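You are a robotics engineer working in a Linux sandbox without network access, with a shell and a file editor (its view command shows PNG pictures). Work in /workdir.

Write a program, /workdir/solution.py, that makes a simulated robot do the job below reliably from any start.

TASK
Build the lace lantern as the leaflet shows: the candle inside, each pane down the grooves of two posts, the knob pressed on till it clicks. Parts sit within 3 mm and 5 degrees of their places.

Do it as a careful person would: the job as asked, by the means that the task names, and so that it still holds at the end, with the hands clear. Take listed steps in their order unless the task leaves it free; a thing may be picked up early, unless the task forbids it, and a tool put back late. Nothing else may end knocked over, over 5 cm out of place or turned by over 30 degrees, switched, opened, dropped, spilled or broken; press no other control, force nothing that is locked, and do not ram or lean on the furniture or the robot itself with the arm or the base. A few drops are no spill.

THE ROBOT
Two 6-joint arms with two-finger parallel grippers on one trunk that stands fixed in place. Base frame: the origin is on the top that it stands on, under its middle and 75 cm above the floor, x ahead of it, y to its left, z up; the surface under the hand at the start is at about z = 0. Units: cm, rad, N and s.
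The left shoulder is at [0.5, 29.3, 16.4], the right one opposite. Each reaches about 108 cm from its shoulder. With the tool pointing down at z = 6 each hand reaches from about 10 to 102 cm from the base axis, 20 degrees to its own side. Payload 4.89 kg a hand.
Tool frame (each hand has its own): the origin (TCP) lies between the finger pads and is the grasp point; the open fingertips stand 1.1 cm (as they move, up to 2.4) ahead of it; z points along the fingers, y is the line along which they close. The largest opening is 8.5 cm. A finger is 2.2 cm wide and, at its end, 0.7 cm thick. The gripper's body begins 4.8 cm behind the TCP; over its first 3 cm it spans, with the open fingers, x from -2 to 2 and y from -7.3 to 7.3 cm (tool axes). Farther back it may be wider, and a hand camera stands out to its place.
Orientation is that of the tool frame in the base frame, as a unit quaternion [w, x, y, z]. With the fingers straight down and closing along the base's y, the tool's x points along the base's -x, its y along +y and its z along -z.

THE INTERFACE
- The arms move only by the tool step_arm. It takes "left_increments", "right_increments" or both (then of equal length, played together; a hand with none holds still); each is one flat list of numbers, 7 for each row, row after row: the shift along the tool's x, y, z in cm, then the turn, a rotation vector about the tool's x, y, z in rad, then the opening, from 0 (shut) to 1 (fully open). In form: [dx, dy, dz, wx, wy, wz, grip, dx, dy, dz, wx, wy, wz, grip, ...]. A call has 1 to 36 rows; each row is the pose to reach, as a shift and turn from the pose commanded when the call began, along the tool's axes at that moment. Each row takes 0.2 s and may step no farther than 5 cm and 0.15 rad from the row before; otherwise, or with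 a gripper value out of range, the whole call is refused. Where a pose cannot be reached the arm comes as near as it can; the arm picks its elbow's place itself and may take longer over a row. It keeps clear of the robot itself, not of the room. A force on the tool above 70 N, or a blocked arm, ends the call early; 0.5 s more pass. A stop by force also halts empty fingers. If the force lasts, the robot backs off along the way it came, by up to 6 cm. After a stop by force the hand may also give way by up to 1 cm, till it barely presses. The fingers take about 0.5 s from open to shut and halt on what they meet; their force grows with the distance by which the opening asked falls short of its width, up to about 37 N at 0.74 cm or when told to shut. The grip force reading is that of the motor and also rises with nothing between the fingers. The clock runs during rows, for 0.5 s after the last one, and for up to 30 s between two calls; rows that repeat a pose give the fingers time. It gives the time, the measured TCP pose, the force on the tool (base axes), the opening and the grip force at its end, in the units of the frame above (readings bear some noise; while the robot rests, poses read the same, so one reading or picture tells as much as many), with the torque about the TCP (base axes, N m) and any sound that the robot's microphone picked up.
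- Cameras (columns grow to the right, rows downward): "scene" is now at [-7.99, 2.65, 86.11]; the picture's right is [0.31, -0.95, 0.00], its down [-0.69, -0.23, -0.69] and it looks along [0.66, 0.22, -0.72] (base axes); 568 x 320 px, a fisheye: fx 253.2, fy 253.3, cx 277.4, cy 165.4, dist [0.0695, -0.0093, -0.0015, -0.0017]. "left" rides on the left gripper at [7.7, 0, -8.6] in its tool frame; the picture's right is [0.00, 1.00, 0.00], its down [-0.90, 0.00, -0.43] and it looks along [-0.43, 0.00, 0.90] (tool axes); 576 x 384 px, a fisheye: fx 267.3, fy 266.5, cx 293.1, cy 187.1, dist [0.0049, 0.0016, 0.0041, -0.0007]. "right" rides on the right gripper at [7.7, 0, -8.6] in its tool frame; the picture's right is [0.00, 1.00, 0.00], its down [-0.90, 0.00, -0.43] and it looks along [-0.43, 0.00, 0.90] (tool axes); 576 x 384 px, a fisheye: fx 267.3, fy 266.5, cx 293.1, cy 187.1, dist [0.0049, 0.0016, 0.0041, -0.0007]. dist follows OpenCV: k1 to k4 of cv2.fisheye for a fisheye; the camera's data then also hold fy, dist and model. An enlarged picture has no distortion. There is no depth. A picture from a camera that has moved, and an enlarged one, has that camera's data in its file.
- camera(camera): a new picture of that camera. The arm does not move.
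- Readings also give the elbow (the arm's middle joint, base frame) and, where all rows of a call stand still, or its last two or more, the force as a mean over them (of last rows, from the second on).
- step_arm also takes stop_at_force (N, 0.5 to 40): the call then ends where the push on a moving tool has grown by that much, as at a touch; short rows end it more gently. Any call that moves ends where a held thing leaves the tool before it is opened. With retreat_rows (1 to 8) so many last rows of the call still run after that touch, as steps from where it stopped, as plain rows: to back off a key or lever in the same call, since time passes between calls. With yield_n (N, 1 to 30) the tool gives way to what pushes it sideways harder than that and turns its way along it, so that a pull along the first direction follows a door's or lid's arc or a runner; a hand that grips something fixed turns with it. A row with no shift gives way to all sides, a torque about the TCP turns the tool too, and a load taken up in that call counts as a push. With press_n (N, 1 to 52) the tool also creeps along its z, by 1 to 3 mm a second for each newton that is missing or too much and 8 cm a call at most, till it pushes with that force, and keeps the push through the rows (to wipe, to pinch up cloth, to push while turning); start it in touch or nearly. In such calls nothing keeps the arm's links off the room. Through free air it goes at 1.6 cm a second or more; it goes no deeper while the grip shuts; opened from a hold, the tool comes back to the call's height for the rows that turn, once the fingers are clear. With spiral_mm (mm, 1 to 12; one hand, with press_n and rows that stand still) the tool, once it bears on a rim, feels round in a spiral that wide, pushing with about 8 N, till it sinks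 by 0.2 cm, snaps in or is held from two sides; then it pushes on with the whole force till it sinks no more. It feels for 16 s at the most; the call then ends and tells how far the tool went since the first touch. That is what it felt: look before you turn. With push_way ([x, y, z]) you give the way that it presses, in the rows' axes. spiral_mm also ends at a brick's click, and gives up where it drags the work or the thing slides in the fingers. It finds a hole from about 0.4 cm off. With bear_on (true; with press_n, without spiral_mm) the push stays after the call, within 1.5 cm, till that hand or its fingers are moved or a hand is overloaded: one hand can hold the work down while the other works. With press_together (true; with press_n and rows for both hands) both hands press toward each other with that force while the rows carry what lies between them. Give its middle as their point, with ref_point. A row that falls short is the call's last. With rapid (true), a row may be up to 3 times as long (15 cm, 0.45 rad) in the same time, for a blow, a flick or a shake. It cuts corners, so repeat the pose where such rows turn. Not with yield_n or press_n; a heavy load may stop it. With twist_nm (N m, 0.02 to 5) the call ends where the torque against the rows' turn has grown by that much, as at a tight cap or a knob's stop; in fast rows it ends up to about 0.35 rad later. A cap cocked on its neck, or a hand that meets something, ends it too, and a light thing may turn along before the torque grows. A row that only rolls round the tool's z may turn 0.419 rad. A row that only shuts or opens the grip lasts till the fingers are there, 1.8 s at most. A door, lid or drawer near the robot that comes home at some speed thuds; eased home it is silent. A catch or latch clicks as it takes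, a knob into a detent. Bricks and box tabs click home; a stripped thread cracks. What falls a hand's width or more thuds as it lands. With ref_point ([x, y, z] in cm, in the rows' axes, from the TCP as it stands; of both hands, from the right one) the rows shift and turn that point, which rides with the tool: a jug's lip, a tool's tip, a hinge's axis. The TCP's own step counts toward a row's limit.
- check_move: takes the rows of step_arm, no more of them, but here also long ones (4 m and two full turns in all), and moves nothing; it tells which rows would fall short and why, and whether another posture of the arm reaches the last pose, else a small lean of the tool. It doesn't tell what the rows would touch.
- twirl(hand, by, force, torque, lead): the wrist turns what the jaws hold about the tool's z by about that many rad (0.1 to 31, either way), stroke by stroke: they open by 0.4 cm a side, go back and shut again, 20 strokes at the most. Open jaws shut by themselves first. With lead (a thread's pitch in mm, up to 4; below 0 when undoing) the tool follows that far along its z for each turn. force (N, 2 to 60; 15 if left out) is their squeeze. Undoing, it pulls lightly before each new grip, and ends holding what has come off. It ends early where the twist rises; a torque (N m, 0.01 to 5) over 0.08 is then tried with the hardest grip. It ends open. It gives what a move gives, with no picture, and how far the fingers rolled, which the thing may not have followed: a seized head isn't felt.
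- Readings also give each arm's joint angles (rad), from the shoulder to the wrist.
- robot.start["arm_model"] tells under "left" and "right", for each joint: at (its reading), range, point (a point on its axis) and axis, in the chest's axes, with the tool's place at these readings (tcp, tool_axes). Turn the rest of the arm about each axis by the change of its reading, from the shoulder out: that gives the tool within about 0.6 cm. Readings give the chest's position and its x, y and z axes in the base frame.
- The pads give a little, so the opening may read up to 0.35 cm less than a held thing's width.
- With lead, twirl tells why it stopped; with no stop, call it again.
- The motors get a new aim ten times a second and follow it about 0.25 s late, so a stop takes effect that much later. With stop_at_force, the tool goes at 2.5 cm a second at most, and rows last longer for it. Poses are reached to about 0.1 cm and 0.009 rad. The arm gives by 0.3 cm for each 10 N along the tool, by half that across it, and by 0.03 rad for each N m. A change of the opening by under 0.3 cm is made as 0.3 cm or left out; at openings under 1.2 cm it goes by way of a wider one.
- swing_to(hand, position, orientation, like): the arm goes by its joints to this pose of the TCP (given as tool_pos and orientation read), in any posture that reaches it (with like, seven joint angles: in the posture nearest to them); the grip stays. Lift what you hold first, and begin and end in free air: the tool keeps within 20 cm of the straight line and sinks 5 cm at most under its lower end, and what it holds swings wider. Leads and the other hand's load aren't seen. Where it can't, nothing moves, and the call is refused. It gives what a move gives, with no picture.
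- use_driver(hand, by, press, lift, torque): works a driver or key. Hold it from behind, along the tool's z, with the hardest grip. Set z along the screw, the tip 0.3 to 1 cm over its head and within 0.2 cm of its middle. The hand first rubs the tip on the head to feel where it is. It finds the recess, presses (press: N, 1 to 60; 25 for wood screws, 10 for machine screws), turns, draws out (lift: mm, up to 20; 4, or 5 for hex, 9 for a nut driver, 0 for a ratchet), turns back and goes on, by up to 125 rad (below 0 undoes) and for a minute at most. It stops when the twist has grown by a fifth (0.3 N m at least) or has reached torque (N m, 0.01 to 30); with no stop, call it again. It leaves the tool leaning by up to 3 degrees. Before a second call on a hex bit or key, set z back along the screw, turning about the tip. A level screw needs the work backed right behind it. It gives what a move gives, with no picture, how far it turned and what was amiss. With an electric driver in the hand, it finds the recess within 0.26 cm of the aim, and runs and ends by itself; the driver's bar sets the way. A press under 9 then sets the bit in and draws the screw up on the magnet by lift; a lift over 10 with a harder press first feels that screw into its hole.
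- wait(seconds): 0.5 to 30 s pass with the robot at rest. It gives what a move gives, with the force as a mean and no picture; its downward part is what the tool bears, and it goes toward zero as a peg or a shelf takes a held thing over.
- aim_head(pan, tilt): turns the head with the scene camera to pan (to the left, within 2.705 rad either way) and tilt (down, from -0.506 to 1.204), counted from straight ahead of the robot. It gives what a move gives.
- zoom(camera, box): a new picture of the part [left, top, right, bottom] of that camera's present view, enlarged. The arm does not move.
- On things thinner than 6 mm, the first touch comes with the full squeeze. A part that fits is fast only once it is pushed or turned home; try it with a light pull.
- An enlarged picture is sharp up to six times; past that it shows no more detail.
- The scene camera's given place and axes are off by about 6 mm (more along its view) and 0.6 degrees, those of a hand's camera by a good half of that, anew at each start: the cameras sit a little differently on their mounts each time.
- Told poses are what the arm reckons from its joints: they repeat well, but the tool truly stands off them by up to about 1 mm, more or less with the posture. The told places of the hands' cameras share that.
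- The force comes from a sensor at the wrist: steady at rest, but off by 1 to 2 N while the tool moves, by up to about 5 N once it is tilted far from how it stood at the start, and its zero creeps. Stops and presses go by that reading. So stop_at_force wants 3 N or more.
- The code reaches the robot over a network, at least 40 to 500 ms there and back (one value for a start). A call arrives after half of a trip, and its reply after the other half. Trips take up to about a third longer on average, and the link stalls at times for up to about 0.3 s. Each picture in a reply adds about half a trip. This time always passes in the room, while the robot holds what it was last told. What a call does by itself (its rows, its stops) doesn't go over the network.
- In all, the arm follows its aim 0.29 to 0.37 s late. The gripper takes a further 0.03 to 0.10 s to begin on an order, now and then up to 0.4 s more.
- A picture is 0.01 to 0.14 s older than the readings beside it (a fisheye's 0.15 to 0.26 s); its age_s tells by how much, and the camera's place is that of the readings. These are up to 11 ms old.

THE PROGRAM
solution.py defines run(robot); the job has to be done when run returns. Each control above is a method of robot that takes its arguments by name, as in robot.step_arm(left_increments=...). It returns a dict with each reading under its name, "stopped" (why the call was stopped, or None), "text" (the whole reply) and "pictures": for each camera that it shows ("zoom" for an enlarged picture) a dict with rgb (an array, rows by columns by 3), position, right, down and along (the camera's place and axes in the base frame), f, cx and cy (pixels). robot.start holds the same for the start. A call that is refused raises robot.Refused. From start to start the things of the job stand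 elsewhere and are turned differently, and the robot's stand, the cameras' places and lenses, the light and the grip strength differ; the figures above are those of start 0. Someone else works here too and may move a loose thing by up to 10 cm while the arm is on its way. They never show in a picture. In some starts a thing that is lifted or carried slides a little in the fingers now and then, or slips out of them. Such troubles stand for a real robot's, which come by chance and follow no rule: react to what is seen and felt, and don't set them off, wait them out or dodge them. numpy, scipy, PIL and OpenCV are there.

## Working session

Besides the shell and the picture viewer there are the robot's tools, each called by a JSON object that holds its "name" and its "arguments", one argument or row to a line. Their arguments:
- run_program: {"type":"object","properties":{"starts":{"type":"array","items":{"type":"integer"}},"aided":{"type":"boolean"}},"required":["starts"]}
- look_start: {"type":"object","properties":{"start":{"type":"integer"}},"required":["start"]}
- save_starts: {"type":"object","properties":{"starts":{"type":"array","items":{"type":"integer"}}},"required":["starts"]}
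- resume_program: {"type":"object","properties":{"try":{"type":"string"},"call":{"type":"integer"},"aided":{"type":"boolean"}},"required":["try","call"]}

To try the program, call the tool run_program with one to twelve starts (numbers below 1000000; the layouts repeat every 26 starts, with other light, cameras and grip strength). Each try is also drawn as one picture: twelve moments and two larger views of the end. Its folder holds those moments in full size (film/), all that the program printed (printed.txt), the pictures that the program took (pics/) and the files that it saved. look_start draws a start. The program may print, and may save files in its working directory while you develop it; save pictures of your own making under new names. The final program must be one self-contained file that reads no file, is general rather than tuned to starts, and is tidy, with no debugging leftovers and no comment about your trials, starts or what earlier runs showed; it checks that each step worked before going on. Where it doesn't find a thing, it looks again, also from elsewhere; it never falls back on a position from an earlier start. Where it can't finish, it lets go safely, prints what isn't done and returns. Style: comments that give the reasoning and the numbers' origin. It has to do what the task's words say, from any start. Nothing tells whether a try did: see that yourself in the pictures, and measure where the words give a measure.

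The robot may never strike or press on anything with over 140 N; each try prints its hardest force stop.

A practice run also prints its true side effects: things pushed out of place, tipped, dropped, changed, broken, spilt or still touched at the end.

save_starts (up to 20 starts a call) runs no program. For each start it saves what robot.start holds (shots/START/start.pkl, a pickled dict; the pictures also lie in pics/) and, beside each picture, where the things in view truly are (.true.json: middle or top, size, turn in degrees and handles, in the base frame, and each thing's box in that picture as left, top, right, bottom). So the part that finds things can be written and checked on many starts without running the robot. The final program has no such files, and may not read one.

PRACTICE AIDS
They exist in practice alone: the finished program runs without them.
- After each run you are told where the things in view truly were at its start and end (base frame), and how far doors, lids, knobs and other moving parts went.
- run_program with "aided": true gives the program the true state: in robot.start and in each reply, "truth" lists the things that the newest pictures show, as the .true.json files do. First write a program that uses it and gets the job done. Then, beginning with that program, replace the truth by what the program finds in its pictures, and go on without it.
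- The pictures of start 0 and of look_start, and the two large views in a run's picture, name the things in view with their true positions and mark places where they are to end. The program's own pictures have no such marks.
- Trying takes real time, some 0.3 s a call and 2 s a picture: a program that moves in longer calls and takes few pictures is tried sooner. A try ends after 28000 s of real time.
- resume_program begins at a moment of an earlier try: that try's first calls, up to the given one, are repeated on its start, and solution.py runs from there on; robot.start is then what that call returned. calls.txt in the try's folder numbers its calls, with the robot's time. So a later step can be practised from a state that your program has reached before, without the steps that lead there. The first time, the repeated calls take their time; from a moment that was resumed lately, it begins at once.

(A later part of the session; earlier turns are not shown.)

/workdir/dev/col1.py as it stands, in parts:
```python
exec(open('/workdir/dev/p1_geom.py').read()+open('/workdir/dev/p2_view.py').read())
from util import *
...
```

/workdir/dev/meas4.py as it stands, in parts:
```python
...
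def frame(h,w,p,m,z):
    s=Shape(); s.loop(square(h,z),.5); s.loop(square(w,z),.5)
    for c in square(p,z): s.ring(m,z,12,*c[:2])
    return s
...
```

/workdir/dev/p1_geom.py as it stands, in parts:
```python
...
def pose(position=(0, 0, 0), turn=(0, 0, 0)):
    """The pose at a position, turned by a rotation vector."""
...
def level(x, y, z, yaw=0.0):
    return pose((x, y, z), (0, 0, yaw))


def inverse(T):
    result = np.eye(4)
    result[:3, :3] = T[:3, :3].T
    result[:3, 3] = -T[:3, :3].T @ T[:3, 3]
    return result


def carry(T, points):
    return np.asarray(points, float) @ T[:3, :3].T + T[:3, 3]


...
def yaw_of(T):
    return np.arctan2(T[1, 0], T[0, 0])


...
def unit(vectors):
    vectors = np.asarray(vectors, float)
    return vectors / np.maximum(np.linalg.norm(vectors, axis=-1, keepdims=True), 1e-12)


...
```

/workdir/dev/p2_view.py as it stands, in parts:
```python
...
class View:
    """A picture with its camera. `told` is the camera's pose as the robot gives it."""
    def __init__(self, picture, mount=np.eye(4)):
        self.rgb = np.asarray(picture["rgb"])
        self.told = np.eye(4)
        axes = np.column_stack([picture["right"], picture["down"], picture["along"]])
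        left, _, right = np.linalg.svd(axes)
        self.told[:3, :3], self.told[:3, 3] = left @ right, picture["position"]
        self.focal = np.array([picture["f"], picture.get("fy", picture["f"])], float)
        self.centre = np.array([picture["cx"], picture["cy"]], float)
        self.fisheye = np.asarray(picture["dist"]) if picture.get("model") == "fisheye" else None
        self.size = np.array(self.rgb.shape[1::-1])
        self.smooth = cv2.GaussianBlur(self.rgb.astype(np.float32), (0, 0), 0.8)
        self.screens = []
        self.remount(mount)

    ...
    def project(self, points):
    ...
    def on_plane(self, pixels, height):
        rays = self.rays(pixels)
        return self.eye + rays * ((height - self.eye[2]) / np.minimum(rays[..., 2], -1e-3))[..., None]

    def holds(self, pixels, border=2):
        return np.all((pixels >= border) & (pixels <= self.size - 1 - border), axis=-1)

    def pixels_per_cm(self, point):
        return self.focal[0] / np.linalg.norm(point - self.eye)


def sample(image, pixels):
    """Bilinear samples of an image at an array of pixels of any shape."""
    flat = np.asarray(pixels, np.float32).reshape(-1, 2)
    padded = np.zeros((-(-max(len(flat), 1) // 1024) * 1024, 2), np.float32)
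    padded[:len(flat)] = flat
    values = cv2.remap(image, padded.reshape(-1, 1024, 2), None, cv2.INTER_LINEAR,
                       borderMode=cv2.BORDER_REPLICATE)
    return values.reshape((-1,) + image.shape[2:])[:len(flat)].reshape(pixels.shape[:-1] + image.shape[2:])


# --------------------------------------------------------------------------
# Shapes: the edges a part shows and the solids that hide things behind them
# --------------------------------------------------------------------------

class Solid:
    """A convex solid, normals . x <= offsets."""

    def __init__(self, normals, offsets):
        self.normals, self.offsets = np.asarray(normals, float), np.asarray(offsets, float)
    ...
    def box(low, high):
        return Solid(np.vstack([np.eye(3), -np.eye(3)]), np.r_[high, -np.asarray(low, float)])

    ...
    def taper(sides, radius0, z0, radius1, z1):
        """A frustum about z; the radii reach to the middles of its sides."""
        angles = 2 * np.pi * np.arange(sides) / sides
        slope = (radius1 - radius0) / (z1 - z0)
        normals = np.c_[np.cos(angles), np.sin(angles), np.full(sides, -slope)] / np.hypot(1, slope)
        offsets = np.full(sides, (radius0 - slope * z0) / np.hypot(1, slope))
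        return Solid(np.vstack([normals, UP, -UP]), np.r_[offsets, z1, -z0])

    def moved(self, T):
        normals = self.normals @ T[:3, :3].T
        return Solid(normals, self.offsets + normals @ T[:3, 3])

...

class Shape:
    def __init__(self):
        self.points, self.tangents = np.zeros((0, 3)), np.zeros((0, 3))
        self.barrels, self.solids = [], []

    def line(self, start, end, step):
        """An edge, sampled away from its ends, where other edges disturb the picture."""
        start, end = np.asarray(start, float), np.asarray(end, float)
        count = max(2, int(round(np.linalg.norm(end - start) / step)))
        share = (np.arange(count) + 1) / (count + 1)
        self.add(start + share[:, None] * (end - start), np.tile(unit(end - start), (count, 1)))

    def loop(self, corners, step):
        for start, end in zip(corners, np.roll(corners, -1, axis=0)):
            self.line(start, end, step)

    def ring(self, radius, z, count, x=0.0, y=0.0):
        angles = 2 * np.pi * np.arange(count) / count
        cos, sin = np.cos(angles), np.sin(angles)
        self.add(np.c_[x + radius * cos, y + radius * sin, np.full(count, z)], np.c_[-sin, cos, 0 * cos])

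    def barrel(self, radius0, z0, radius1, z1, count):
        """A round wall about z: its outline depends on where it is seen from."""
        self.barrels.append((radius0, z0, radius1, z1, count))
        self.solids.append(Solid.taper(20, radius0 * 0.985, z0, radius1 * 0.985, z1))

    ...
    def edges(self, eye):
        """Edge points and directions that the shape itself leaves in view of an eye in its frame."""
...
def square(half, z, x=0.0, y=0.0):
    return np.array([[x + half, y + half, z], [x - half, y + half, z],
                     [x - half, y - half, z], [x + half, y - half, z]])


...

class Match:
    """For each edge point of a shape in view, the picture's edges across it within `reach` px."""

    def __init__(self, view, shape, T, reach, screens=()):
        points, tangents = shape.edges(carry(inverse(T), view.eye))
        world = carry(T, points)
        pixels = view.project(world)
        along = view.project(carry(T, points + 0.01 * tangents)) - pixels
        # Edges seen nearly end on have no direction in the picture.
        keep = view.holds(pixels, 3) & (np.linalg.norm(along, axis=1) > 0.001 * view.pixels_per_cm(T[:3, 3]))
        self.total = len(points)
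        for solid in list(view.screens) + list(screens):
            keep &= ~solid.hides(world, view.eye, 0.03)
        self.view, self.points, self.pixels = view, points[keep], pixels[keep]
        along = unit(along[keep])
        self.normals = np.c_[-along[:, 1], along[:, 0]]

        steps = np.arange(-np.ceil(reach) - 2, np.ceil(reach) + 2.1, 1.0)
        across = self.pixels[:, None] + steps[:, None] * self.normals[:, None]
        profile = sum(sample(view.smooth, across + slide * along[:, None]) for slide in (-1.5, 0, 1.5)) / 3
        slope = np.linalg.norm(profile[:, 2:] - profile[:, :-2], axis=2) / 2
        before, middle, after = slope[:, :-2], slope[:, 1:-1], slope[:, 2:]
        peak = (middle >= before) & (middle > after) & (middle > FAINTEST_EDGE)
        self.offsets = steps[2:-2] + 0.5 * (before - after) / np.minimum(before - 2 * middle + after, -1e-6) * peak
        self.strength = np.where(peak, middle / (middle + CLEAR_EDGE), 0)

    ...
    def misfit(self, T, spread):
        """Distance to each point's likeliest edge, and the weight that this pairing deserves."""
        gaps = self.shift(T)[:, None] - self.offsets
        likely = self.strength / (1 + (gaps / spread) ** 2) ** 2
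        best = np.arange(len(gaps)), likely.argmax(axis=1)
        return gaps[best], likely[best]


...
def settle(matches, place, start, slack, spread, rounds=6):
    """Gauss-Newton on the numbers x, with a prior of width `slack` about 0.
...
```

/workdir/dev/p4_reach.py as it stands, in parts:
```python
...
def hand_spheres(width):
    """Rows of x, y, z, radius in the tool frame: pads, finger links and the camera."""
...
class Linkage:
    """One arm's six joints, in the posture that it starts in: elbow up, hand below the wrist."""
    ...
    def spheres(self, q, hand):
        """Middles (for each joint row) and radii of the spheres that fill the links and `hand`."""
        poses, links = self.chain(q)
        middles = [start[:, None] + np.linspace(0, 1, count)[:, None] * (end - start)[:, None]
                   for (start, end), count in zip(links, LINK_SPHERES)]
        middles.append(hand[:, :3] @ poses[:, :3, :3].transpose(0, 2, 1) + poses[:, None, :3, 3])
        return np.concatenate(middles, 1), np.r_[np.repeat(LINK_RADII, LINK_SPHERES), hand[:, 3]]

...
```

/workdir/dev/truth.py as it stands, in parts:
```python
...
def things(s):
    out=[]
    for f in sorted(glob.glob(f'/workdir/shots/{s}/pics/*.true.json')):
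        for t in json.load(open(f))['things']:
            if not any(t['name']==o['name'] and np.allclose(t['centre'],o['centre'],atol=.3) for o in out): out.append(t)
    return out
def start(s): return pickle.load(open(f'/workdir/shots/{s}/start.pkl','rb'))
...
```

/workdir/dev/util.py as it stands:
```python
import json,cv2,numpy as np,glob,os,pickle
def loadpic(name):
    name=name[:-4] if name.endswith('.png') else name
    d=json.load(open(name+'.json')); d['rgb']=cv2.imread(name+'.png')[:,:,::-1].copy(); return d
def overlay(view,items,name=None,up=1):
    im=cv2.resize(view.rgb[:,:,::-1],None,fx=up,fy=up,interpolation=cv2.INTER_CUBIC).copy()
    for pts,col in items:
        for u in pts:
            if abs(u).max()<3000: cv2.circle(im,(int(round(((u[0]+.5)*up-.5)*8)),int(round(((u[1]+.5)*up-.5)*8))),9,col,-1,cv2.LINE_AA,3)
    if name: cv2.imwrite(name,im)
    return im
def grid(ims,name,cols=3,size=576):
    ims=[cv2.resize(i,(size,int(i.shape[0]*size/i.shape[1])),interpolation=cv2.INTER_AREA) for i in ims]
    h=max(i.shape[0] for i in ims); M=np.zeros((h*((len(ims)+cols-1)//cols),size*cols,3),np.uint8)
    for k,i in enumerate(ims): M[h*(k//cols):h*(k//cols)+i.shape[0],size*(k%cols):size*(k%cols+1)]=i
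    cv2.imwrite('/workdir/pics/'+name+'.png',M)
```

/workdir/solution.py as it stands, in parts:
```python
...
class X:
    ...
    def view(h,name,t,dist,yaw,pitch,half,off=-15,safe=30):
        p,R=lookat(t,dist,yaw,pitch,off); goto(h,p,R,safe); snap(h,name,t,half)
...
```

```bash
cd /workdir/dev; cat > p3_parts.py <<'EOF'


# --------------------------------------------------------------------------
# The kit. Sizes are in cm, measured in enlarged pictures of the parts. Each
# part's frame has its origin in the middle of its underside, with z up.
# --------------------------------------------------------------------------

PITCH = 5.2             # sockets, panes and frame holes lie this far from the lantern's axis
BASE_TOP = 2.2
POST_TOP = 14.2         # over the table, with the post in its socket


def circle(radius, z, count=12):
    angles = 2 * np.pi * (np.arange(count) + 0.5) / count
    return np.c_[radius * np.cos(angles), radius * np.sin(angles), np.full(count, z)]


def base_shape():
    shape = Shape()
    shape.loop(square(7.5, BASE_TOP), 0.5)
    for x, y, _ in square(PITCH, 0):
        shape.loop(square(0.615, BASE_TOP - 0.11, x, y), 0.4)       # throat, under the chamfer
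    shape.solids.append(Solid.box([-7.5, -7.5, 0], [7.5, 7.5, BASE_TOP - 0.12]))
    return shape


def cup_shape():
    shape = Shape()
    shape.ring(2.4, 1.7, 48)
    shape.ring(2.1, 1.7, 16)
    shape.ring(2.4, 0.0, 24)
    shape.barrel(2.4, 0.0, 2.4, 1.7, 3)
    return shape


def candle_shape():
    shape = Shape()
    shape.ring(1.9, 4.4, 40)
    shape.ring(1.9, 0.0, 24)
    shape.barrel(1.9, 0.0, 1.9, 4.4, 8)
    shape.barrel(0.45, 5.1, 0.08, 6.4, 3)                           # the flame
    return shape


def post_shape():
    """The grooves face +x and +y: 0.4 wide, 0.5 deep, flaring to 0.77 at the top."""
    shape = Shape()
    half, mouth, floor, foot, top = 0.9, 0.385, 0.4, 1.5, 13.5
    outline = [(-half, -half), (half, -half), (half, -mouth), (floor, -mouth), (floor, mouth), (half, mouth),
               (half, half), (mouth, half), (mouth, floor), (-mouth, floor), (-mouth, half), (-half, half)]
    shape.loop(np.array([(x, y, top) for x, y in outline]), 0.2)
    shape.loop(square(half, foot), 0.4)
    for corner in square(half, foot):
        shape.line(corner, corner + (top - foot) * UP, 1.0)
    for side in (-0.2, 0.2):
        shape.line((half, side, foot), (half, side, top - 0.7), 1.5)
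        shape.line((side, half, foot), (side, half, top - 0.7), 1.5)
    shape.solids += [Solid.box([-half, -half, foot], [half, half, top]), Solid.taper(8, 0.37, top, 0.25, 14.6)]
    return shape


def pane_shape():
    shape = Shape()
    half, thick, top, bevel = 4.75, 0.15, 11.95, 0.35
    for y in (-thick, thick):
        shape.line((bevel - half, y, top), (half - bevel, y, top), 0.45)
        for x in (-half, half):
            shape.line((x, y, bevel), (x, y, top - bevel), 1.0)
    for side in (-1, 1):
        for x, z in ((half - bevel, top), (half, top - bevel), (half, bevel)):
            shape.line((side * x, -thick, z), (side * x, thick, z), 0.1)
    shape.solids += [Solid.box([-half, -thick, bevel], [half, thick, top - bevel]),
                     Solid.box([bevel - half, -thick, 0], [half - bevel, thick, top])]
    return shape


def frame_shape():
    shape = Shape()
    shape.loop(square(6.5, 1.2), 0.6)
    shape.loop(square(3.9, 1.2), 0.6)
    shape.loop(square(6.5, 0.0), 1.5)
    for quarter in range(4):
        turned = level(0, 0, 0, quarter * QUARTER)
        shape.ring(0.62, 1.2, 6, *carry(turned, (PITCH, PITCH, 0))[:2])
        shape.solids.append(Solid.box([3.9, -6.5, 0], [6.5, 6.5, 1.2]).moved(turned))
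    return shape


def roof_shape():
    """A plug 0.9 tall under the eaves fits the frame's window; the collar carries the knob's pin."""
    shape = Shape()
    shape.loop(square(6.0, 1.3), 0.5)
    shape.loop(square(6.0, 0.9), 1.5)
    for eave, ridge in zip(square(6.0, 1.3), square(1.6, 4.1)):
        shape.line(eave, ridge, 1.2)
    shape.ring(1.3, 6.0, 20)
    shape.barrel(1.3, 4.1, 1.3, 6.0, 3)
    shape.barrel(0.3, 6.0, 0.3, 6.8, 2)
    shape.solids += [Solid.taper(4, 6.0, 0.9, 6.0, 1.3), Solid.taper(4, 6.0, 1.3, 1.6, 4.1)]
    return shape


def knob_shape():
    shape = Shape()
    shape.ring(1.38, 2.6, 36)
    shape.ring(1.38, 1.4, 36)
    shape.ring(0.8, 0.0, 12)
    shape.barrel(1.38, 1.4, 1.38, 2.6, 4)
    shape.barrel(1.38, 2.6, 0.53, 3.13, 2)
    shape.barrel(0.8, 0.0, 0.8, 1.4, 3)
    return shape


def holder_shape(half_x, half_y, height):
    shape = Shape()
    shape.loop(square(1, height) * (half_x, half_y, 1), 1.0)
    shape.solids.append(Solid.box([-half_x, -half_y, 0], [half_x, half_y, height]))
    return shape


LEAFLET_FACE = pose((0, -9.8, 0.5), (np.radians(60), 0, 0))         # an A3 sheet leaning back on a stand


def leaflet_shape():
    shape = Shape()
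    shape.loop(carry(LEAFLET_FACE, [(-21, 0, 0), (21, 0, 0), (21, 30, 0), (-21, 30, 0)]), 1.2)
    shape.solids.append(Solid.box([-21, 0, -0.3], [21, 30, 0]).moved(LEAFLET_FACE))
    return shape


def block(low, high, T=np.eye(4)):
    """A box for clearance checks: its middle's pose and its half sizes."""
    low, high = np.asarray(low, float), np.asarray(high, float)
    return T @ pose((low + high) / 2), (high - low) / 2


def column(half, z0, z1):
    return block((-half, -half, z0), (half, half, z1))


class Kind:
    """What is known of one kind of thing.

    colour: its colour class; period: the yaw after which it looks the same (0 if round);
    skin: points on it that show that colour; halo: points just off it, which don't;
    blocks: boxes around it; holds: the kind and the poses of the parts that stand in it."""

    def __init__(self, name, shape, colour, period, skin, halo, blocks, holds=(None, ())):
        self.name, self.shape, self.colour, self.period = name, shape, colour, period
        self.skin, self.halo = np.reshape(skin, (-1, 3)), np.reshape(halo, (-1, 3))
        self.blocks, self.holds = blocks, holds
        # Points at most 2.5 cm apart that fill its boxes.
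        self.points = np.vstack([carry(T, list(itertools.product(*(np.linspace(-h, h, 2 + int(h / 1.25)) for h in half))))
                                 for T, half in blocks])
        self.height = self.points[:, 2].max()


class Piece:
    """One thing on the table. A part has its `slot` once it is built in."""

    def __init__(self, kind, T):
        self.kind, self.T, self.slot, self.holder = kind, T, None, None

    def solids(self):
        return [solid.moved(self.T) for solid in self.kind.shape.solids]

    def blocks(self):
        return [(self.T @ T, half) for T, half in self.kind.blocks]

    def points(self):
        return carry(self.T, self.kind.points)


BASE = Kind("base", base_shape(), "pale", QUARTER,
            np.vstack([circle(4.0, 2.2, 8), square(6.7, 2.2), circle(6.7, 2.2, 12)]),
            np.vstack([circle(11.5, 2.2), square(9, 2.2)]), [column(7.5, 0, 2.2)])
CUP = Kind("cup", cup_shape(), "gold", 0, np.vstack([circle(2.1, 1.7), circle(1, 1, 4)]), circle(3.9, 1.0),
           [column(2.4, 0, 1.7)])
CANDLE = Kind("candle", candle_shape(), "pale", 0, np.vstack([circle(1.4, 4.4, 8), circle(1.2, 2, 6)]),
              circle(3.8, 2.5), [column(1.9, 0, 4.4), column(0.5, 4.4, 6.4)])
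POST = Kind("post", post_shape(), "mint", QUARTER, [square(0.5, z) for z in (3, 8, 13)], [],
            [column(0.9, 1.5, 13.5), column(0.6, 0, 14.65)])
PANE = Kind("pane", pane_shape(), "red", np.pi,
            [(x, 0, z) for x in (-4.2, 0, 4.2) for z in (10.6, 11.5)] + [(-4.2, 0, 6), (4.2, 0, 6)], [],
            [block((-4.75, -0.15, 0), (4.75, 0.15, 11.95))])
FRAME = Kind("frame", frame_shape(), "mint", QUARTER,
             [carry(level(0, 0, 0, k * QUARTER), [(5.2, y, 1.2) for y in (-3.6, -1.2, 1.2, 3.6)]) for k in range(4)],
             np.vstack([circle(2.5, 1.2, 6), circle(10, 1.2, 8)]),
             [block((3.9, -6.5, 0), (6.5, 6.5, 1.2), level(0, 0, 0, k * QUARTER)) for k in range(4)])
ROOF = Kind("roof", roof_shape(), "pale", QUARTER,
            np.vstack([circle(3.0, 3.0, 6), circle(5.2, 1.7, 8), square(5.2, 1.7)]),
            np.vstack([circle(9.5, 1.3), square(7.2, 1.3)]),
            [column(6.0, 0, 2.0), column(4.9, 0, 3.0), column(3.3, 0, 3.6), column(2.4, 0, 4.1),
             column(1.3, 0, 6.0), column(0.3, 0, 7.0)])
KNOB = Kind("knob", knob_shape(), "gold", 0, np.vstack([circle(1.0, 2.2, 8), circle(0.4, 2.8, 3)]), circle(2.8, 1.8),
            [column(0.8, 0, 1.4), column(1.4, 1.4, 3.13)])
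BOARD = Kind("post board", holder_shape(5.5, 5.5, 2.2), "mint", QUARTER, [], [(0, 0, 13), *circle(7, 13, 8)],
             [column(5.5, 0, 2.2)], (POST, [level(x, y, 0.7) for x, y, _ in square(3, 0)]))
RACK = Kind("pane rack", holder_shape(4, 9, 3), "red", np.pi, [], square(1, 11.5) * (6.5, 8, 1),
            [block((-4, -9, 0), (4, 9, 3))], (PANE, [level(0, y, 0.6) for y in (-6.75, -2.25, 2.25, 6.75)]))
LEAFLET = Kind("leaflet", leaflet_shape(), "pale", 2 * np.pi,
               carry(LEAFLET_FACE, [(x, y, 0) for x in (-19, -9, 0, 9, 19) for y in (2, 10, 26)]),
               [(x, -13, 0) for x in (-18, -9, 0, 9, 18)] + [(-24, -8, 0), (24, -8, 0)],
               [block((-21, 0, -4), (21, 30, 0), LEAFLET_FACE), block((-21, 2, 0), (21, 10, 22))])
EOF
python3 - <<'EOF'
s=open('/workdir/dev/p2_view.py').read()
s=s.replace('''class Shape:
''','''class Balls:
    """Spheres that hide things, for the robot's own links."""

    def __init__(self, middles, radii):
        self.middles, self.radii = middles, radii

    def hides(self, points, eye, grow=0.0):
        sight, middles = points - eye, self.middles - eye
        length = np.linalg.norm(sight, axis=1, keepdims=True)
        along = np.clip(sight / length @ middles.T, 0, None)
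        nearest = np.minimum(along, length)
        gap = np.sum(middles ** 2, 1) - along ** 2 + (along - nearest) ** 2
        return np.any(gap < (self.radii + grow) ** 2, axis=1)


class Shape:
''')
s=s.replace('''    def pixels_per_cm(self, point):
        return self.focal[0] / np.linalg.norm(point - self.eye)
''','''    def pixels_per_cm(self, point):
        return self.focal[0] / np.linalg.norm(point - self.eye)

    def shows(self, points, screens=(), grow=0.03):
        """Which points lie in the picture with neither the robot nor one of `screens` before them."""
        shown = self.holds(self.project(points), 3)
        if self.fisheye is not None:
            shown &= unit(points - self.eye) @ self.camera[:3, 2] > 0.55      # the lens's circle ends at 1 rad
        for screen in [*self.screens, *screens]:
            shown[shown] = ~screen.hides(points[shown], self.eye, grow)
        return shown

    def colour(self, name):
        """Where the picture has a colour class. Ratios to the table top's colour cancel the camera's cast."""
        red, green, blue = np.moveaxis(np.log(self.smooth + 4), 2, 0)
        warm, cold = red - green - self.table[0], blue - green - self.table[1]
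        return {"wood": (np.abs(warm) < 0.1) & (np.abs(cold) < 0.12) & (green > np.log(35)),
                "pale": (warm < -0.11) & (warm > -0.38) & (cold > -0.05) & (green > np.log(95)),
                "mint": (warm < -0.37) & (green > np.log(50)) & (cold < 0.32),
                "gold": (cold < -0.22) & (warm < 0.25) & (green > np.log(35)),
                "red": (warm + cold > 0.12) & (warm > -0.08) & (green > np.log(30))}[name]
''')
s=s.replace('''        self.screens = []
''','''        self.screens, self.table = [], None
''')
a=s.index('class Match:'); b=s.index('        steps = np.arange(-np.ceil(reach)')
s=s[:a]+'''def outline(view, shape, T, screens):
    """A shape's edge points in view, their pixels, the edges' directions there, and the share in view."""
    points, tangents = shape.edges(carry(inverse(T), view.eye))
    world = carry(T, points)
    pixels = view.project(world)
    along = view.project(carry(T, points + 0.01 * tangents)) - pixels
    shown = view.shows(world, screens)
    # Edges seen nearly end on have no direction in the picture.
    keep = shown & (np.linalg.norm(along, axis=1) > 0.001 * view.pixels_per_cm(T[:3, 3]))
    return points[keep], pixels[keep], unit(along[keep]), shown.mean()


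class Match:
    """For each edge point of a shape in view, the picture's edges across it within `reach` px."""

    def __init__(self, view, shape, T, reach, screens=()):
        self.view = view
        self.points, self.pixels, along, self.share = outline(view, shape, T, screens)
        self.normals = np.c_[-along[:, 1], along[:, 0]]
'''+s[b:]
open('/workdir/dev/p2_view.py','w').write(s)
EOF
cat > p5_find.py <<'EOF'


# --------------------------------------------------------------------------
# Finding things in pictures
# --------------------------------------------------------------------------

def screens_of(pieces):
    return [solid for piece in pieces for solid in piece.solids()]


def move_together(pieces, motion):
    for piece in pieces:
        piece.T = motion @ piece.T


def ladder(reach, step):
    count = int(np.ceil(reach / step - 0.3))
    return np.arange(-count, count + 1) * step


def comb(pieces, view, frame, reach, step, around):
    """The motion, from a grid along and about the axes of `frame`, that lays the pieces on the most edges."""
    points = np.vstack([piece.points() for piece in pieces])
    blur = max(0.55 * step * view.pixels_per_cm(points.mean(0)), 0.5)
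    soft = cv2.GaussianBlur(view.smooth, (0, 0), blur)
    gx, gy = (cv2.Sobel(soft, cv2.CV_32F, *order) * (np.hypot(blur, 0.8) / 8) for order in ((1, 0), (0, 1)))
    # Edge direction as a doubled angle; a step of 15 grey levels gets half of the full vote.
    field = np.dstack([np.sum(gx * gx - gy * gy, 2), np.sum(2 * gx * gy, 2)])
    field /= np.sum(gx * gx + gy * gy, 2, keepdims=True) + 100

    local = carry(inverse(frame), points)
    levers = [np.linalg.norm(np.delete(local, axis, 1), axis=1).max() for axis in range(3)]
    shifts = np.array(list(itertools.product(*(ladder(r, step) for r in reach[:3]))))
    best = -np.inf, np.zeros(6)
    for turn in itertools.product(*(ladder(r, 1.4 * step / lever) for r, lever in zip(reach[3:], levers))):
        motion = frame @ pose(turn=turn) @ inverse(frame)
        screens = [solid.moved(motion) for solid in screens_of(pieces)]
        world, along = [], []
        for piece in pieces:
            own = [solid for other, solid in zip([p for p in pieces for _ in p.kind.shape.solids], screens)
                   if other is not piece]
            shown, _, ways, _ = outline(view, piece.kind.shape, motion @ piece.T, around + own)
            world.append(carry(motion @ piece.T, shown))
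            along.append(ways)
        thin = 1 + sum(map(len, world)) // 200
        world, along = np.vstack(world)[::thin], np.vstack(along)[::thin]
        wanted = np.c_[along[:, 1] ** 2 - along[:, 0] ** 2, -2 * along[:, 0] * along[:, 1]]
        votes = sample(field, view.project(world + (shifts @ frame[:3, :3].T)[:, None]))
        votes = np.sum(votes * wanted, axis=(1, 2)) / (len(world) + 10)
        if votes.max() > best[0]:
            best = votes.max(), np.r_[shifts[votes.argmax()], turn]
    return best[1]


def matches_of(pieces, view, reach, around):
    return [Match(view, piece.kind.shape, piece.T, reach, around + screens_of(p for p in pieces if p is not piece))
            for piece in pieces]


def locate(pieces, view, frame, reach, others=(), slack=None):
    """Moves the pieces, as one body, to where the picture shows them; returns how well they fit there.

    They may be off by `reach` (three shifts and three turns in the axes of `frame`). The fine fit
    also frees what `slack` gives a width."""
    around, reach = screens_of(others), np.asarray(reach, float)
    slack = reach if slack is None else np.maximum(reach, slack)
    first = [piece.T for piece in pieces]

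    def place(x):
        for piece, T in zip(pieces, first):
            piece.T = frame @ pose(x[:3], x[3:]) @ inverse(frame) @ T
        return [piece.T for piece in pieces]

    scale = view.pixels_per_cm(np.mean([piece.points().mean(0) for piece in pieces], 0))
    step = np.clip(reach[:3].max() / 7, max(0.1, 1.2 / scale), 1.0)
    x = comb(pieces, view, frame, reach, step, around)
    spread = max(0.7 * step * scale, 0.8)
    for spread in np.geomspace(spread, 0.7, 2 + int(np.log2(spread))):
        place(x)
        x, _ = settle(matches_of(pieces, view, 2 * spread + 1.5, around), place, x, slack, spread, 4)
    return agreement(pieces, view, around)


def agreement(pieces, view, around):
    """From 0 to 1: the share of the pieces' edges that the picture shows, less if little is in view."""
    matches = matches_of(pieces, view, 3, around)
    weights = np.concatenate([m.misfit(piece.T, 1.5)[1] for m, piece in zip(matches, pieces)])
    return weights.sum() / (len(weights) + 3) * min(1, 2.5 * np.mean([m.share for m in matches]))


def coloured(pieces, view, others):
    """The share of the pieces' skin in view that has their colour."""
    parts = [piece for piece in pieces if len(piece.kind.skin)]
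    points = np.vstack([carry(piece.T, piece.kind.skin) for piece in parts])
    points = points[view.shows(points, screens_of(others))]
    return sample(view.colour(parts[0].kind.colour).astype(np.float32), view.project(points)).sum() / (len(points) + 1)


def stock(kind, T):
    """A new piece, followed by the parts that stand in it if it is a holder."""
    pieces = [Piece(kind, T)]
    for place in kind.holds[1]:
        pieces.append(Piece(kind.holds[0], T @ place))
        pieces[-1].holder = pieces[0]
    return pieces


CELL = 0.5
TABLE = np.stack(np.meshgrid(np.arange(-24, 86, CELL), np.arange(-84, 104, CELL), [0.0], indexing="ij"), -1)[:, :, 0]


def uncovered(view, pieces):
    """The pixels whose line of sight reaches the table past the robot and the known pieces."""
    pixels = np.stack(np.meshgrid(*(np.arange(1, size, 3.0) for size in view.size)), -1)
    free = view.shows(view.on_plane(pixels.reshape(-1, 2), 0), screens_of(pieces), 0.4).reshape(pixels.shape[:2])
    return cv2.resize(free.astype(np.uint8), tuple(map(int, view.size)), interpolation=cv2.INTER_NEAREST)


def hunches(pieces, view, free, area):
    """Poses on the table, best first, at which pieces laid out round the origin would explain the colours."""
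    kind = pieces[0].kind
    votes = (2 * view.colour(kind.colour).astype(np.float32) - 1) * free
    skin = np.vstack([carry(piece.T, piece.kind.skin) for piece in pieces])
    halo = carry(pieces[0].T, kind.halo)
    weights = np.r_[np.full(len(skin), 1 / len(skin)), np.full(len(halo), -0.6 / max(len(halo), 1))]
    points = np.vstack([skin, halo]).round(1)
    layers = {z: sample(votes, view.project(TABLE + z * UP)) for z in set(points[:, 2])}
    radius = np.hypot(skin[:, 0], skin[:, 1]).max()
    yaws = np.arange(0, kind.period, min(0.15, 1.6 / radius)) if kind.period else [0.0]
    best, best_yaw = np.full(area.shape, -1, np.float32), np.zeros(area.shape)
    for yaw in yaws:
        score = np.zeros(area.shape, np.float32)
        for (x, y, _), z, weight in zip(carry(level(0, 0, 0, yaw), points) / CELL, points[:, 2], weights):
            score += np.float32(weight) * np.roll(layers[z], (-round(x), -round(y)), (0, 1))
        best_yaw[score > best] = yaw
        best = np.maximum(best, score)
    best = cv2.GaussianBlur(best, (0, 0), 0.8) * area
    found = []
    while best.max() > 0.55 and len(found) < 4:
        cell = np.unravel_index(best.argmax(), best.shape)
        found.append((best[cell], level(*TABLE[cell], best_yaw[cell])))
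        best[np.linalg.norm(TABLE - TABLE[cell], axis=2) < max(4, radius)] = 0
    return found


def table_colour(view):
    """The table top's log ratios of red and of blue to green: it is the commonest brown before the robot."""
    points = TABLE[::4, ::4].reshape(-1, 3)
    points = points[np.linalg.norm(points - (30, 0, 0), axis=1) < 55]
    log = np.log(sample(view.smooth, view.project(points[view.shows(points)])) + 4)
    ratios = log[:, [0, 2]] - log[:, [1]]
    brown = np.all(np.abs(ratios - (0.32, -0.29)) < 0.14, axis=1)
    return np.median(ratios[brown], axis=0) if brown.sum() > 20 else np.array([0.3, -0.27])


def table_corner(votes):
    """The pose of the table's far right corner, where the walls meet: x points ahead along the right
    wall. It is the corner that takes in the most cells seen as wood and the fewest seen as other."""
    points, votes = TABLE[::2, ::2].reshape(-1, 3), votes[::2, ::2].ravel()
    best = -np.inf, None
    for yaw in np.radians(np.arange(-40, 41)):
        local = points @ level(0, 0, 0, yaw)[:3, :3]
        total = np.histogram2d(local[:, 0], -local[:, 1], np.arange(-160, 161), weights=votes)[0].cumsum(0).cumsum(1)
        ahead, right = np.unravel_index(total.argmax(), total.shape)
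        if total.max() > best[0]:
            best = total.max(), level(0, 0, 0, yaw) @ pose((ahead - 159, 159 - right, 0))
    return best[1]
EOF
cat > lib.py <<'EOF'
import os
for _p in ('p1_geom','p2_view','p3_parts','p4_reach','p5_find','p6_arm','p7_room','p8_job'):
    if os.path.exists(f'/workdir/dev/{_p}.py'): exec(compile(open(f'/workdir/dev/{_p}.py').read(),_p,'exec'))
from truth import things,start
from util import *
import time
np.set_printoptions(precision=3,suppress=True,linewidth=170)
NAMES={'lantern base':BASE,'candle cup':CUP,'flameless candle':CANDLE,'corner post':POST,'lace pane':PANE,'top frame':FRAME,'lantern roof':ROOF,'roof knob':KNOB,'leaflet':LEAFLET,'pane rack':RACK,'post board':BOARD}
def true_pieces(T):
    P=[Piece(NAMES[t['name']],level(*t['centre'][:2],t['foot_top_z'][0],np.radians(t['yaw']))) for t in T if t['name'] in NAMES]
    for h,k in ((RACK,PANE),(BOARD,POST)):
        parts=[p for p in P if p.kind is k]
        if not any(p.kind is h for p in P): P.append(Piece(h,level(*np.mean([p.T[:2,3] for p in parts],0),0,yaw_of(parts[0].T))))
        for p in parts: p.holder=[q for q in P if q.kind is h][0]
    return P
EOF
cat > t_seed.py <<'EOF'
exec(open('/workdir/dev/lib.py').read())
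import sys
ims=[]; corners={}
for s in range(26):
    S=start(s); v=View(S['pictures']['scene'])
    for n,sd in (('left',-1),('right',1)):
        L=Linkage(sd,(6,-42*sd,16.4)); m,r=L.spheres(np.delete(S[n+'_joint angles'],2),hand_spheres(8.5))
        v.screens+= [Balls(m[0],r+0.8),Balls(np.array([L.root*(1,1,z) for z in (0,.3,.6)]),np.full(3,7.5))]
    v.table=table_colour(v); P=true_pieces(things(s))
    lf=[p for p in P if p.kind is LEAFLET]
    free=uncovered(v,lf); px=v.project(TABLE)
    votes=sample((2*v.colour('wood').astype(np.float32)-1)*free,px)*v.holds(px)
    t=time.time(); C=table_corner(votes*(TABLE[...,0]>-5)); corners[s]=C
    loc=carry(inverse(C),TABLE); area=(loc[...,0]<0)&(loc[...,1]>0)
    out=f'{s} C {C[:2,3].round()} {np.degrees(yaw_of(C)):.0f} |'
    for k in (LEAFLET,BASE,ROOF,FRAME,BOARD,RACK,CANDLE,CUP,KNOB):
        H=hunches(stock(k,np.eye(4)),v,uncovered(v,[]) if k is LEAFLET else free,area)
        tr=[p for p in P if p.kind is k]
        out+=f' {k.name[-5:]}:'+','.join(('*' if tr and np.linalg.norm(T[:2,3]-tr[0].T[:2,3])<3 else '')+f'{sc:.1f}' for sc,T in H)
    print(out,f'{time.time()-t:.1f}s')
    e=carry(C,[(-a,0,0) for a in range(0,100,2)]+[(0,a,0) for a in range(0,180,2)])
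    im=overlay(v,[(v.project(e),(0,0,255))]); im[free==0]//=2; ims.append(im)
grid(ims[:12],'m1',3,568)
pickle.dump(corners,open('corners.pkl','wb'))
EOF
python3 t_seed.py
```

```text
0 C [ 83. -56.] 10 | aflet:*1.6,1.2,1.1,1.0 base:*1.6,0.9,0.6,0.6 roof:*1.5,1.5,0.7,0.6 frame:*1.5 board:*0.8,0.7  rack:*1.4,0.6 andle:1.0,1.0,1.0,1.0 cup: knob:*0.9,0.8,0.6 0.5s
1 C [ 87. -59.] 11 | aflet:*1.5,1.2,1.1,1.1 base:*1.6,0.9,0.9,0.7 roof:*1.6,1.4,0.9,0.8 frame:*1.6 board:0.7,*0.7  rack:*1.5,0.6 andle:*1.4,1.1,1.1,1.0 cup:*1.3 knob:1.1 0.5s
2 C [ 84. -63.] 11 | aflet:*1.5,1.2,0.9,0.9 base:*1.6,0.9,0.6 roof:1.4,1.0,0.9,0.7 frame:*1.6,0.6 board:0.8,*0.8  rack:*1.1,0.6 andle:*1.4,1.2,1.1,1.0 cup:*1.5 knob:1.1,*0.9 0.5s
3 C [ 82. -55.] 19 | aflet:1.5,1.1,1.1,0.9 base:*1.1,0.8,0.8,0.6 roof:*1.4,1.3,1.0,0.8 frame:*1.6 board:*0.9,0.7,0.6  rack:*1.1,0.7 andle:*1.4,1.0,1.0,1.0 cup:*1.4,0.9,0.6 knob:*1.4,1.1,1.1,0.7 0.5s
4 C [ 84. -58.] 10 | aflet:*1.6,1.3,1.2,1.2 base:*1.5,0.9,0.8,0.8 roof:1.5,*1.5,1.0,0.9 frame:*1.6 board:0.6  rack:*1.6,0.8,0.6 andle:*1.4,1.2,1.2,1.1 cup:*0.7 knob:1.1,*0.9 0.5s
5 C [ 88. -67.] 11 | aflet:*1.5,1.3,1.2,1.0 base:*1.6,1.1,1.0,0.9 roof:1.4,*1.1,1.1,0.9 frame:*1.5 board:*0.8,0.7  rack:*1.0,0.6 andle:*1.4,1.1,1.1,1.1 cup:*1.3 knob:1.1,1.1 0.5s
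6 C [107. -59.] 22 | aflet:*1.5,1.3,1.2,1.1 base:*1.5,1.0,1.0,0.9 roof:1.3,1.0,1.0,0.9 frame:*1.6,0.6 board:0.9,*0.8  rack:*1.4,0.6,0.6 andle:*1.3,1.2,1.1,1.0 cup: knob:0.8 0.5s
7 C [ 85. -59.] 10 | aflet:*1.6,1.3,1.2,1.1 base:*1.6,0.9,0.9,0.8 roof:1.4,*1.0,1.0,0.9 frame:*1.6 board:*0.7,0.7  rack:*1.5,0.6,0.6 andle:*1.5,1.1,1.1,1.0 cup:*1.4 knob:1.1,*0.8 0.5s
8 C [ 92. -68.] 12 | aflet:*1.3,1.2,1.1,0.9 base:*1.4,1.0,1.0,0.9 roof:1.4,1.0,0.9,0.9 frame:*1.5,0.6 board:0.9,*0.6,0.6  rack:*1.3,0.8,0.6 andle:*1.5,1.1,1.0,1.0 cup:*1.4 knob:1.1 0.5s
9 C [ 85. -64.] 11 | aflet:*1.6,1.3,1.1,1.0 base:*1.6,0.7,0.7 roof:1.4,*1.2,0.8,0.7 frame:*1.6 board:*0.7,0.7  rack:*1.2,0.6,0.6 andle:1.1,*1.1,1.1,1.1 cup:*1.2 knob:1.1,1.0 0.5s
10 C [ 85. -56.] 10 | aflet:*1.5,1.3,1.3,1.0 base:*1.6,0.9,0.9,0.7 roof:1.5,*1.0,1.0,1.0 frame:*1.5 board:*0.8,0.6,0.6  rack:*1.2,0.8,0.6 andle:*1.2,1.2,1.0,1.0 cup:*1.5 knob:*1.3,1.1 0.5s
11 C [ 81. -61.] 11 | aflet:*1.6,1.2,1.1,1.0 base:*1.6,0.9,0.6 roof:1.4,1.0,*0.9,0.7 frame:*1.6 board:0.9,*0.7,0.6  rack:*1.3,0.8,0.6 andle:1.1,1.1,*1.1,1.0 cup:*0.9,0.6 knob:*1.4,1.1 0.5s
12 C [ 82. -64.] 10 | aflet:1.5,*1.4,1.2,1.2 base:*1.5,1.0,1.0,0.8 roof:1.5,*1.1,1.0,1.0 frame:*1.6,0.6 board:0.8,*0.7  rack:*1.4 andle:*1.5,1.1,1.0,1.0 cup:*1.4,0.6 knob:*1.4,1.1 0.5s
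13 C [ 85. -52.] 11 | aflet:1.5,*1.5,1.2,1.0 base:*1.5,0.9,0.8,0.7 roof:1.4,1.0,1.0,0.7 frame:*1.5 board:*0.8,0.6  rack:*1.4,0.6 andle:*1.2,1.1,1.0,1.0 cup:*1.3,0.7,0.6 knob:*1.4,1.1,1.0,0.6 0.5s
14 C [112. -47.] 29 | aflet:*1.5,1.1,1.1,1.0 base:*1.6,0.9,0.8,0.8 roof:1.5,*1.0,0.9,0.8 frame:*1.5 board:0.6,*0.6  rack:*1.4,0.7,0.6,0.6 andle:*1.5,1.1,1.1,1.0 cup:*1.4,0.8 knob:1.1,0.9 0.5s
15 C [ 86. -58.] 11 | aflet:*1.6,1.2,1.1,1.0 base:*1.5,1.0,0.9,0.7 roof:*1.5,1.5,0.8,0.8 frame:*1.6 board:0.9,*0.8,0.8  rack:*1.4,0.7,0.6 andle:*1.3,1.2,1.0,1.0 cup:*1.1 knob:1.3,0.7 0.5s
16 C [ 83. -57.] 11 | aflet:*1.6,1.5,1.3,1.2 base:*1.6,1.0,1.0,0.9 roof:1.5,*1.5,1.0,1.0 frame:*1.6,0.6 board:1.0,*0.7  rack:*1.4 andle:*1.4,1.1,1.1,1.0 cup:*1.0 knob:1.1,*1.0,0.7 0.5s
17 C [ 85. -66.] 10 | aflet:*1.6,1.3,1.2,1.1 base:*1.6,1.0,1.0,0.8 roof:1.4,1.0,1.0,0.8 frame:*1.5,0.6 board:*0.7,0.7,0.6  rack:*1.5,0.6 andle:*1.4,1.1,1.0,1.0 cup:*1.5 knob:1.0,0.8 0.5s
18 C [ 85. -57.] 10 | aflet:*1.6,1.4,1.1,1.1 base:*1.6,1.0,1.0,0.8 roof:*1.6,1.4,1.0,0.7 frame:*1.6,0.7 board:0.9,*0.9,0.6  rack:*1.4,0.8,0.6 andle:*1.5,1.2,1.1,1.1 cup:*1.5 knob:1.0,0.8 0.5s
19 C [ 79. -58.] 12 | aflet:*1.6,1.3,1.1,0.9 base:*1.5,0.9,0.7 roof:*1.5,1.5,0.7,0.7 frame:*1.6 board:0.8,*0.8  rack:*1.2,0.6 andle:*1.2,1.1,1.1,1.0 cup:*0.9,0.6 knob:1.2,1.1,0.9,*0.8 0.5s
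20 C [ 86. -57.] 12 | aflet:*1.4,1.3,1.1,1.1 base:*1.4,1.0,0.9,0.8 roof:1.6,*1.2,1.0,0.9 frame:*1.6 board:*0.8,0.7  rack:*1.4,0.7,0.6 andle:*1.4,1.0,1.0,1.0 cup:*1.4,0.7 knob:*1.4,1.1 0.5s
21 C [ 83. -56.] 10 | aflet:*1.6,1.6,1.2,1.2 base:*1.5,1.0,0.8,0.7 roof:1.4,*1.2,1.0,1.0 frame:*1.6,0.6 board:0.8,*0.7  rack:*1.5 andle:*1.6,1.2,1.1,1.1 cup:*1.4 knob:*1.1,1.1 0.5s
22 C [ 88. -66.] 11 | aflet:*1.3,1.2,1.1,1.0 base:*1.1,0.8 roof:*1.4,1.2,0.7,0.6 frame:*1.6 board:*0.9,0.7  rack:*1.0,0.6 andle:*1.5,1.2,1.1,1.1 cup:1.0 knob:1.1,*1.1 0.5s
23 C [ 86. -51.] 20 | aflet:*1.6,1.2,1.0,1.0 base:*1.6,1.1,0.9,0.7 roof:*1.5,1.5,1.2,0.9 frame:*1.5 board:0.7,*0.7  rack:*1.4,0.7 andle:1.1,1.1,1.1,1.0 cup:*1.2 knob:1.1,*1.0,0.8 0.5s
24 C [ 84. -59.] 20 | aflet:*1.6,1.4,1.3,1.2 base:*1.6,1.1,1.1,0.9 roof:*1.5,1.4,1.1,1.1 frame:*1.5,0.6 board:0.9,*0.8,0.6  rack:*1.2,0.7,0.6 andle:*1.4,1.2,1.1,1.0 cup:0.6 knob:1.4 0.5s
25 C [ 76. -56.] 11 | aflet:*1.6,1.3,1.3,1.2 base:*1.6,1.0,0.8,0.7 roof:1.5,*1.1,1.1,0.8 frame:*1.6 board:0.9,0.7,*0.7  rack:1.1,0.7 andle:1.1,1.0,0.9,0.9 cup:1.0 knob:*1.3,1.2,1.2,0.7 0.5s
```

View /workdir/pics/m1.png

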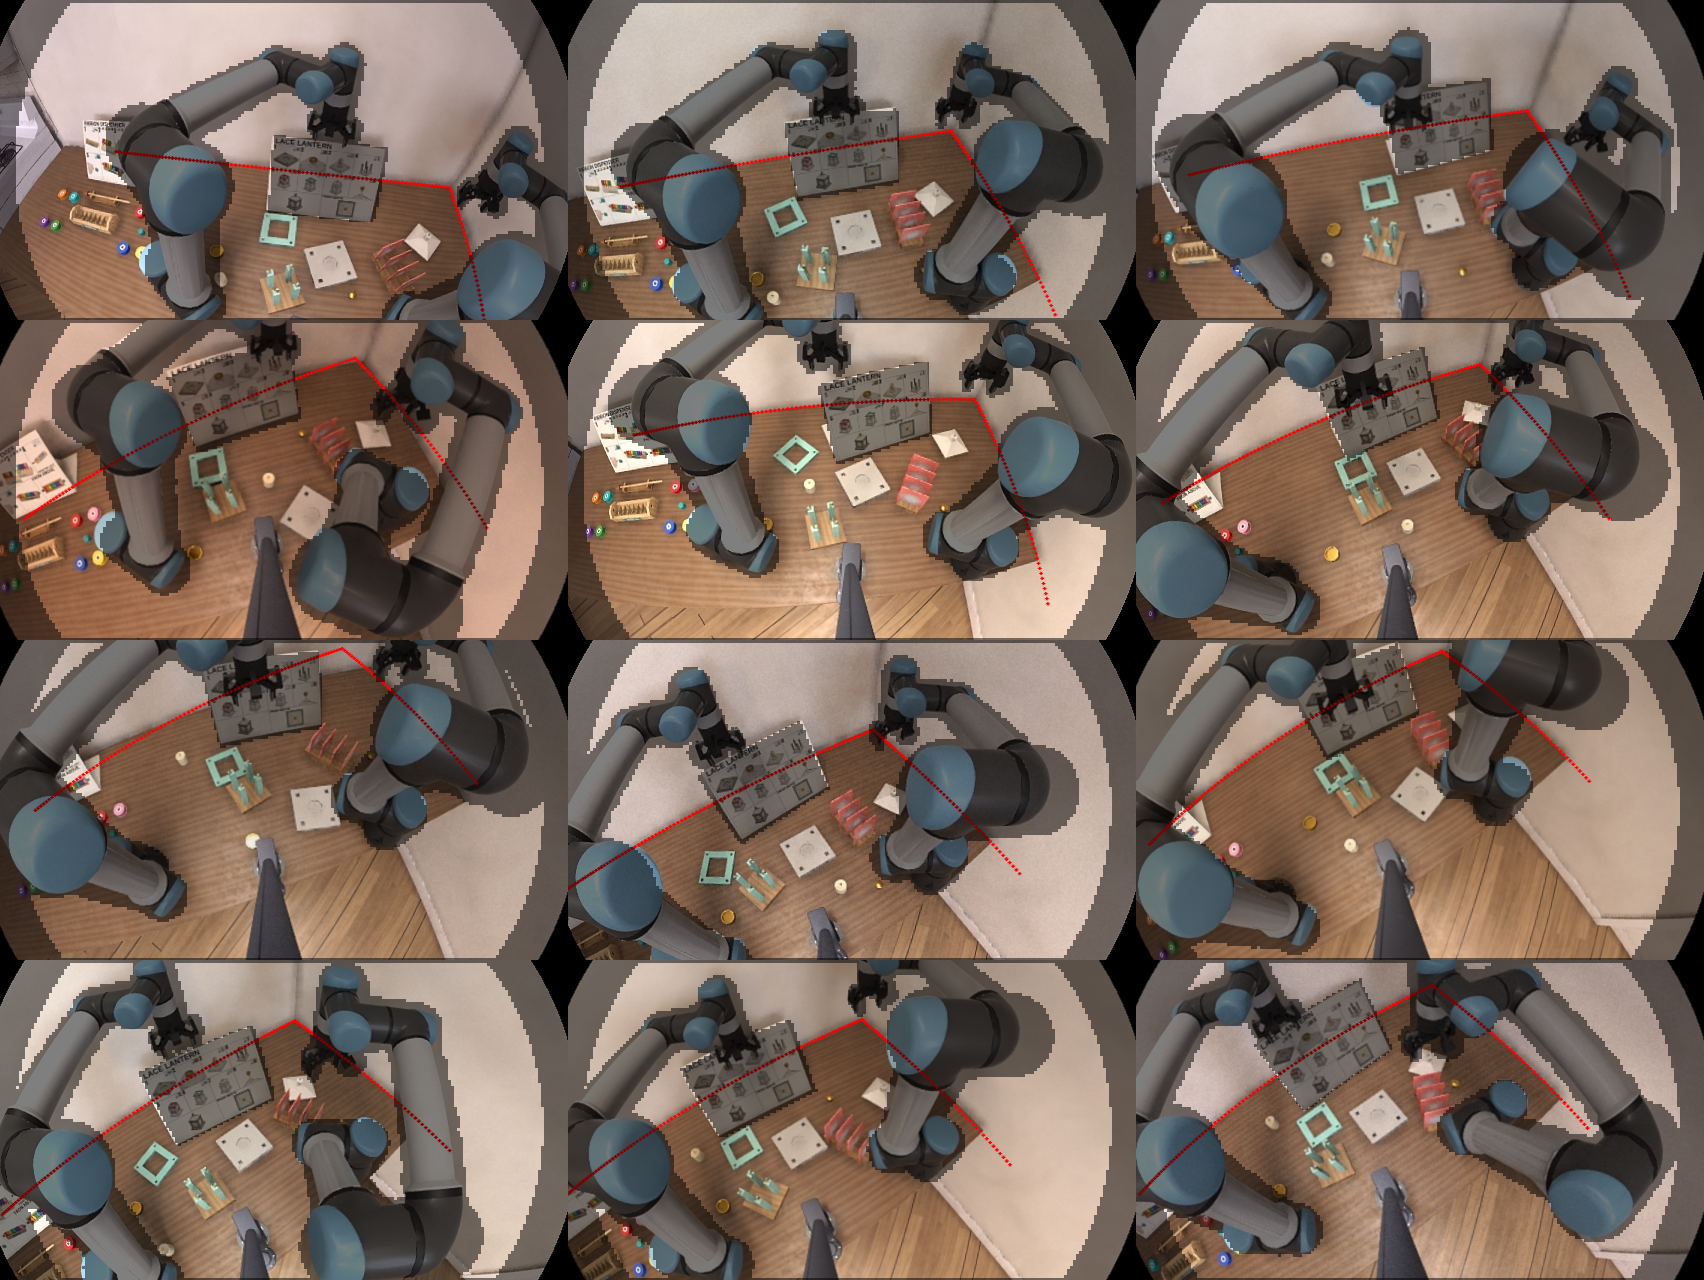

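```bash
cd /workdir/dev; cat > t_col.py <<'EOF'
exec(open('/workdir/dev/lib.py').read())
import sys
def classes(v):
    im=np.zeros_like(v.rgb)
    for n,c in (('wood',(40,70,110)),('pale',(220,220,220)),('mint',(120,255,80)),('gold',(0,220,255)),('red',(0,0,255))): im[v.colour(n)]=c
    return im
if __name__=='__main__':
    ims=[]
    for s in map(int,sys.argv[1:]):
        v=View(start(s)['pictures']['scene']); v.table=table_colour(v); print(s,v.table)
        ims+=[v.rgb[:,:,::-1],classes(v)]
    grid(ims,'m1',2,760)
EOF
python3 t_col.py 6 14 4
```

```text
6 [ 0.291 -0.277]
14 [ 0.295 -0.274]
4 [ 0.285 -0.295]
```

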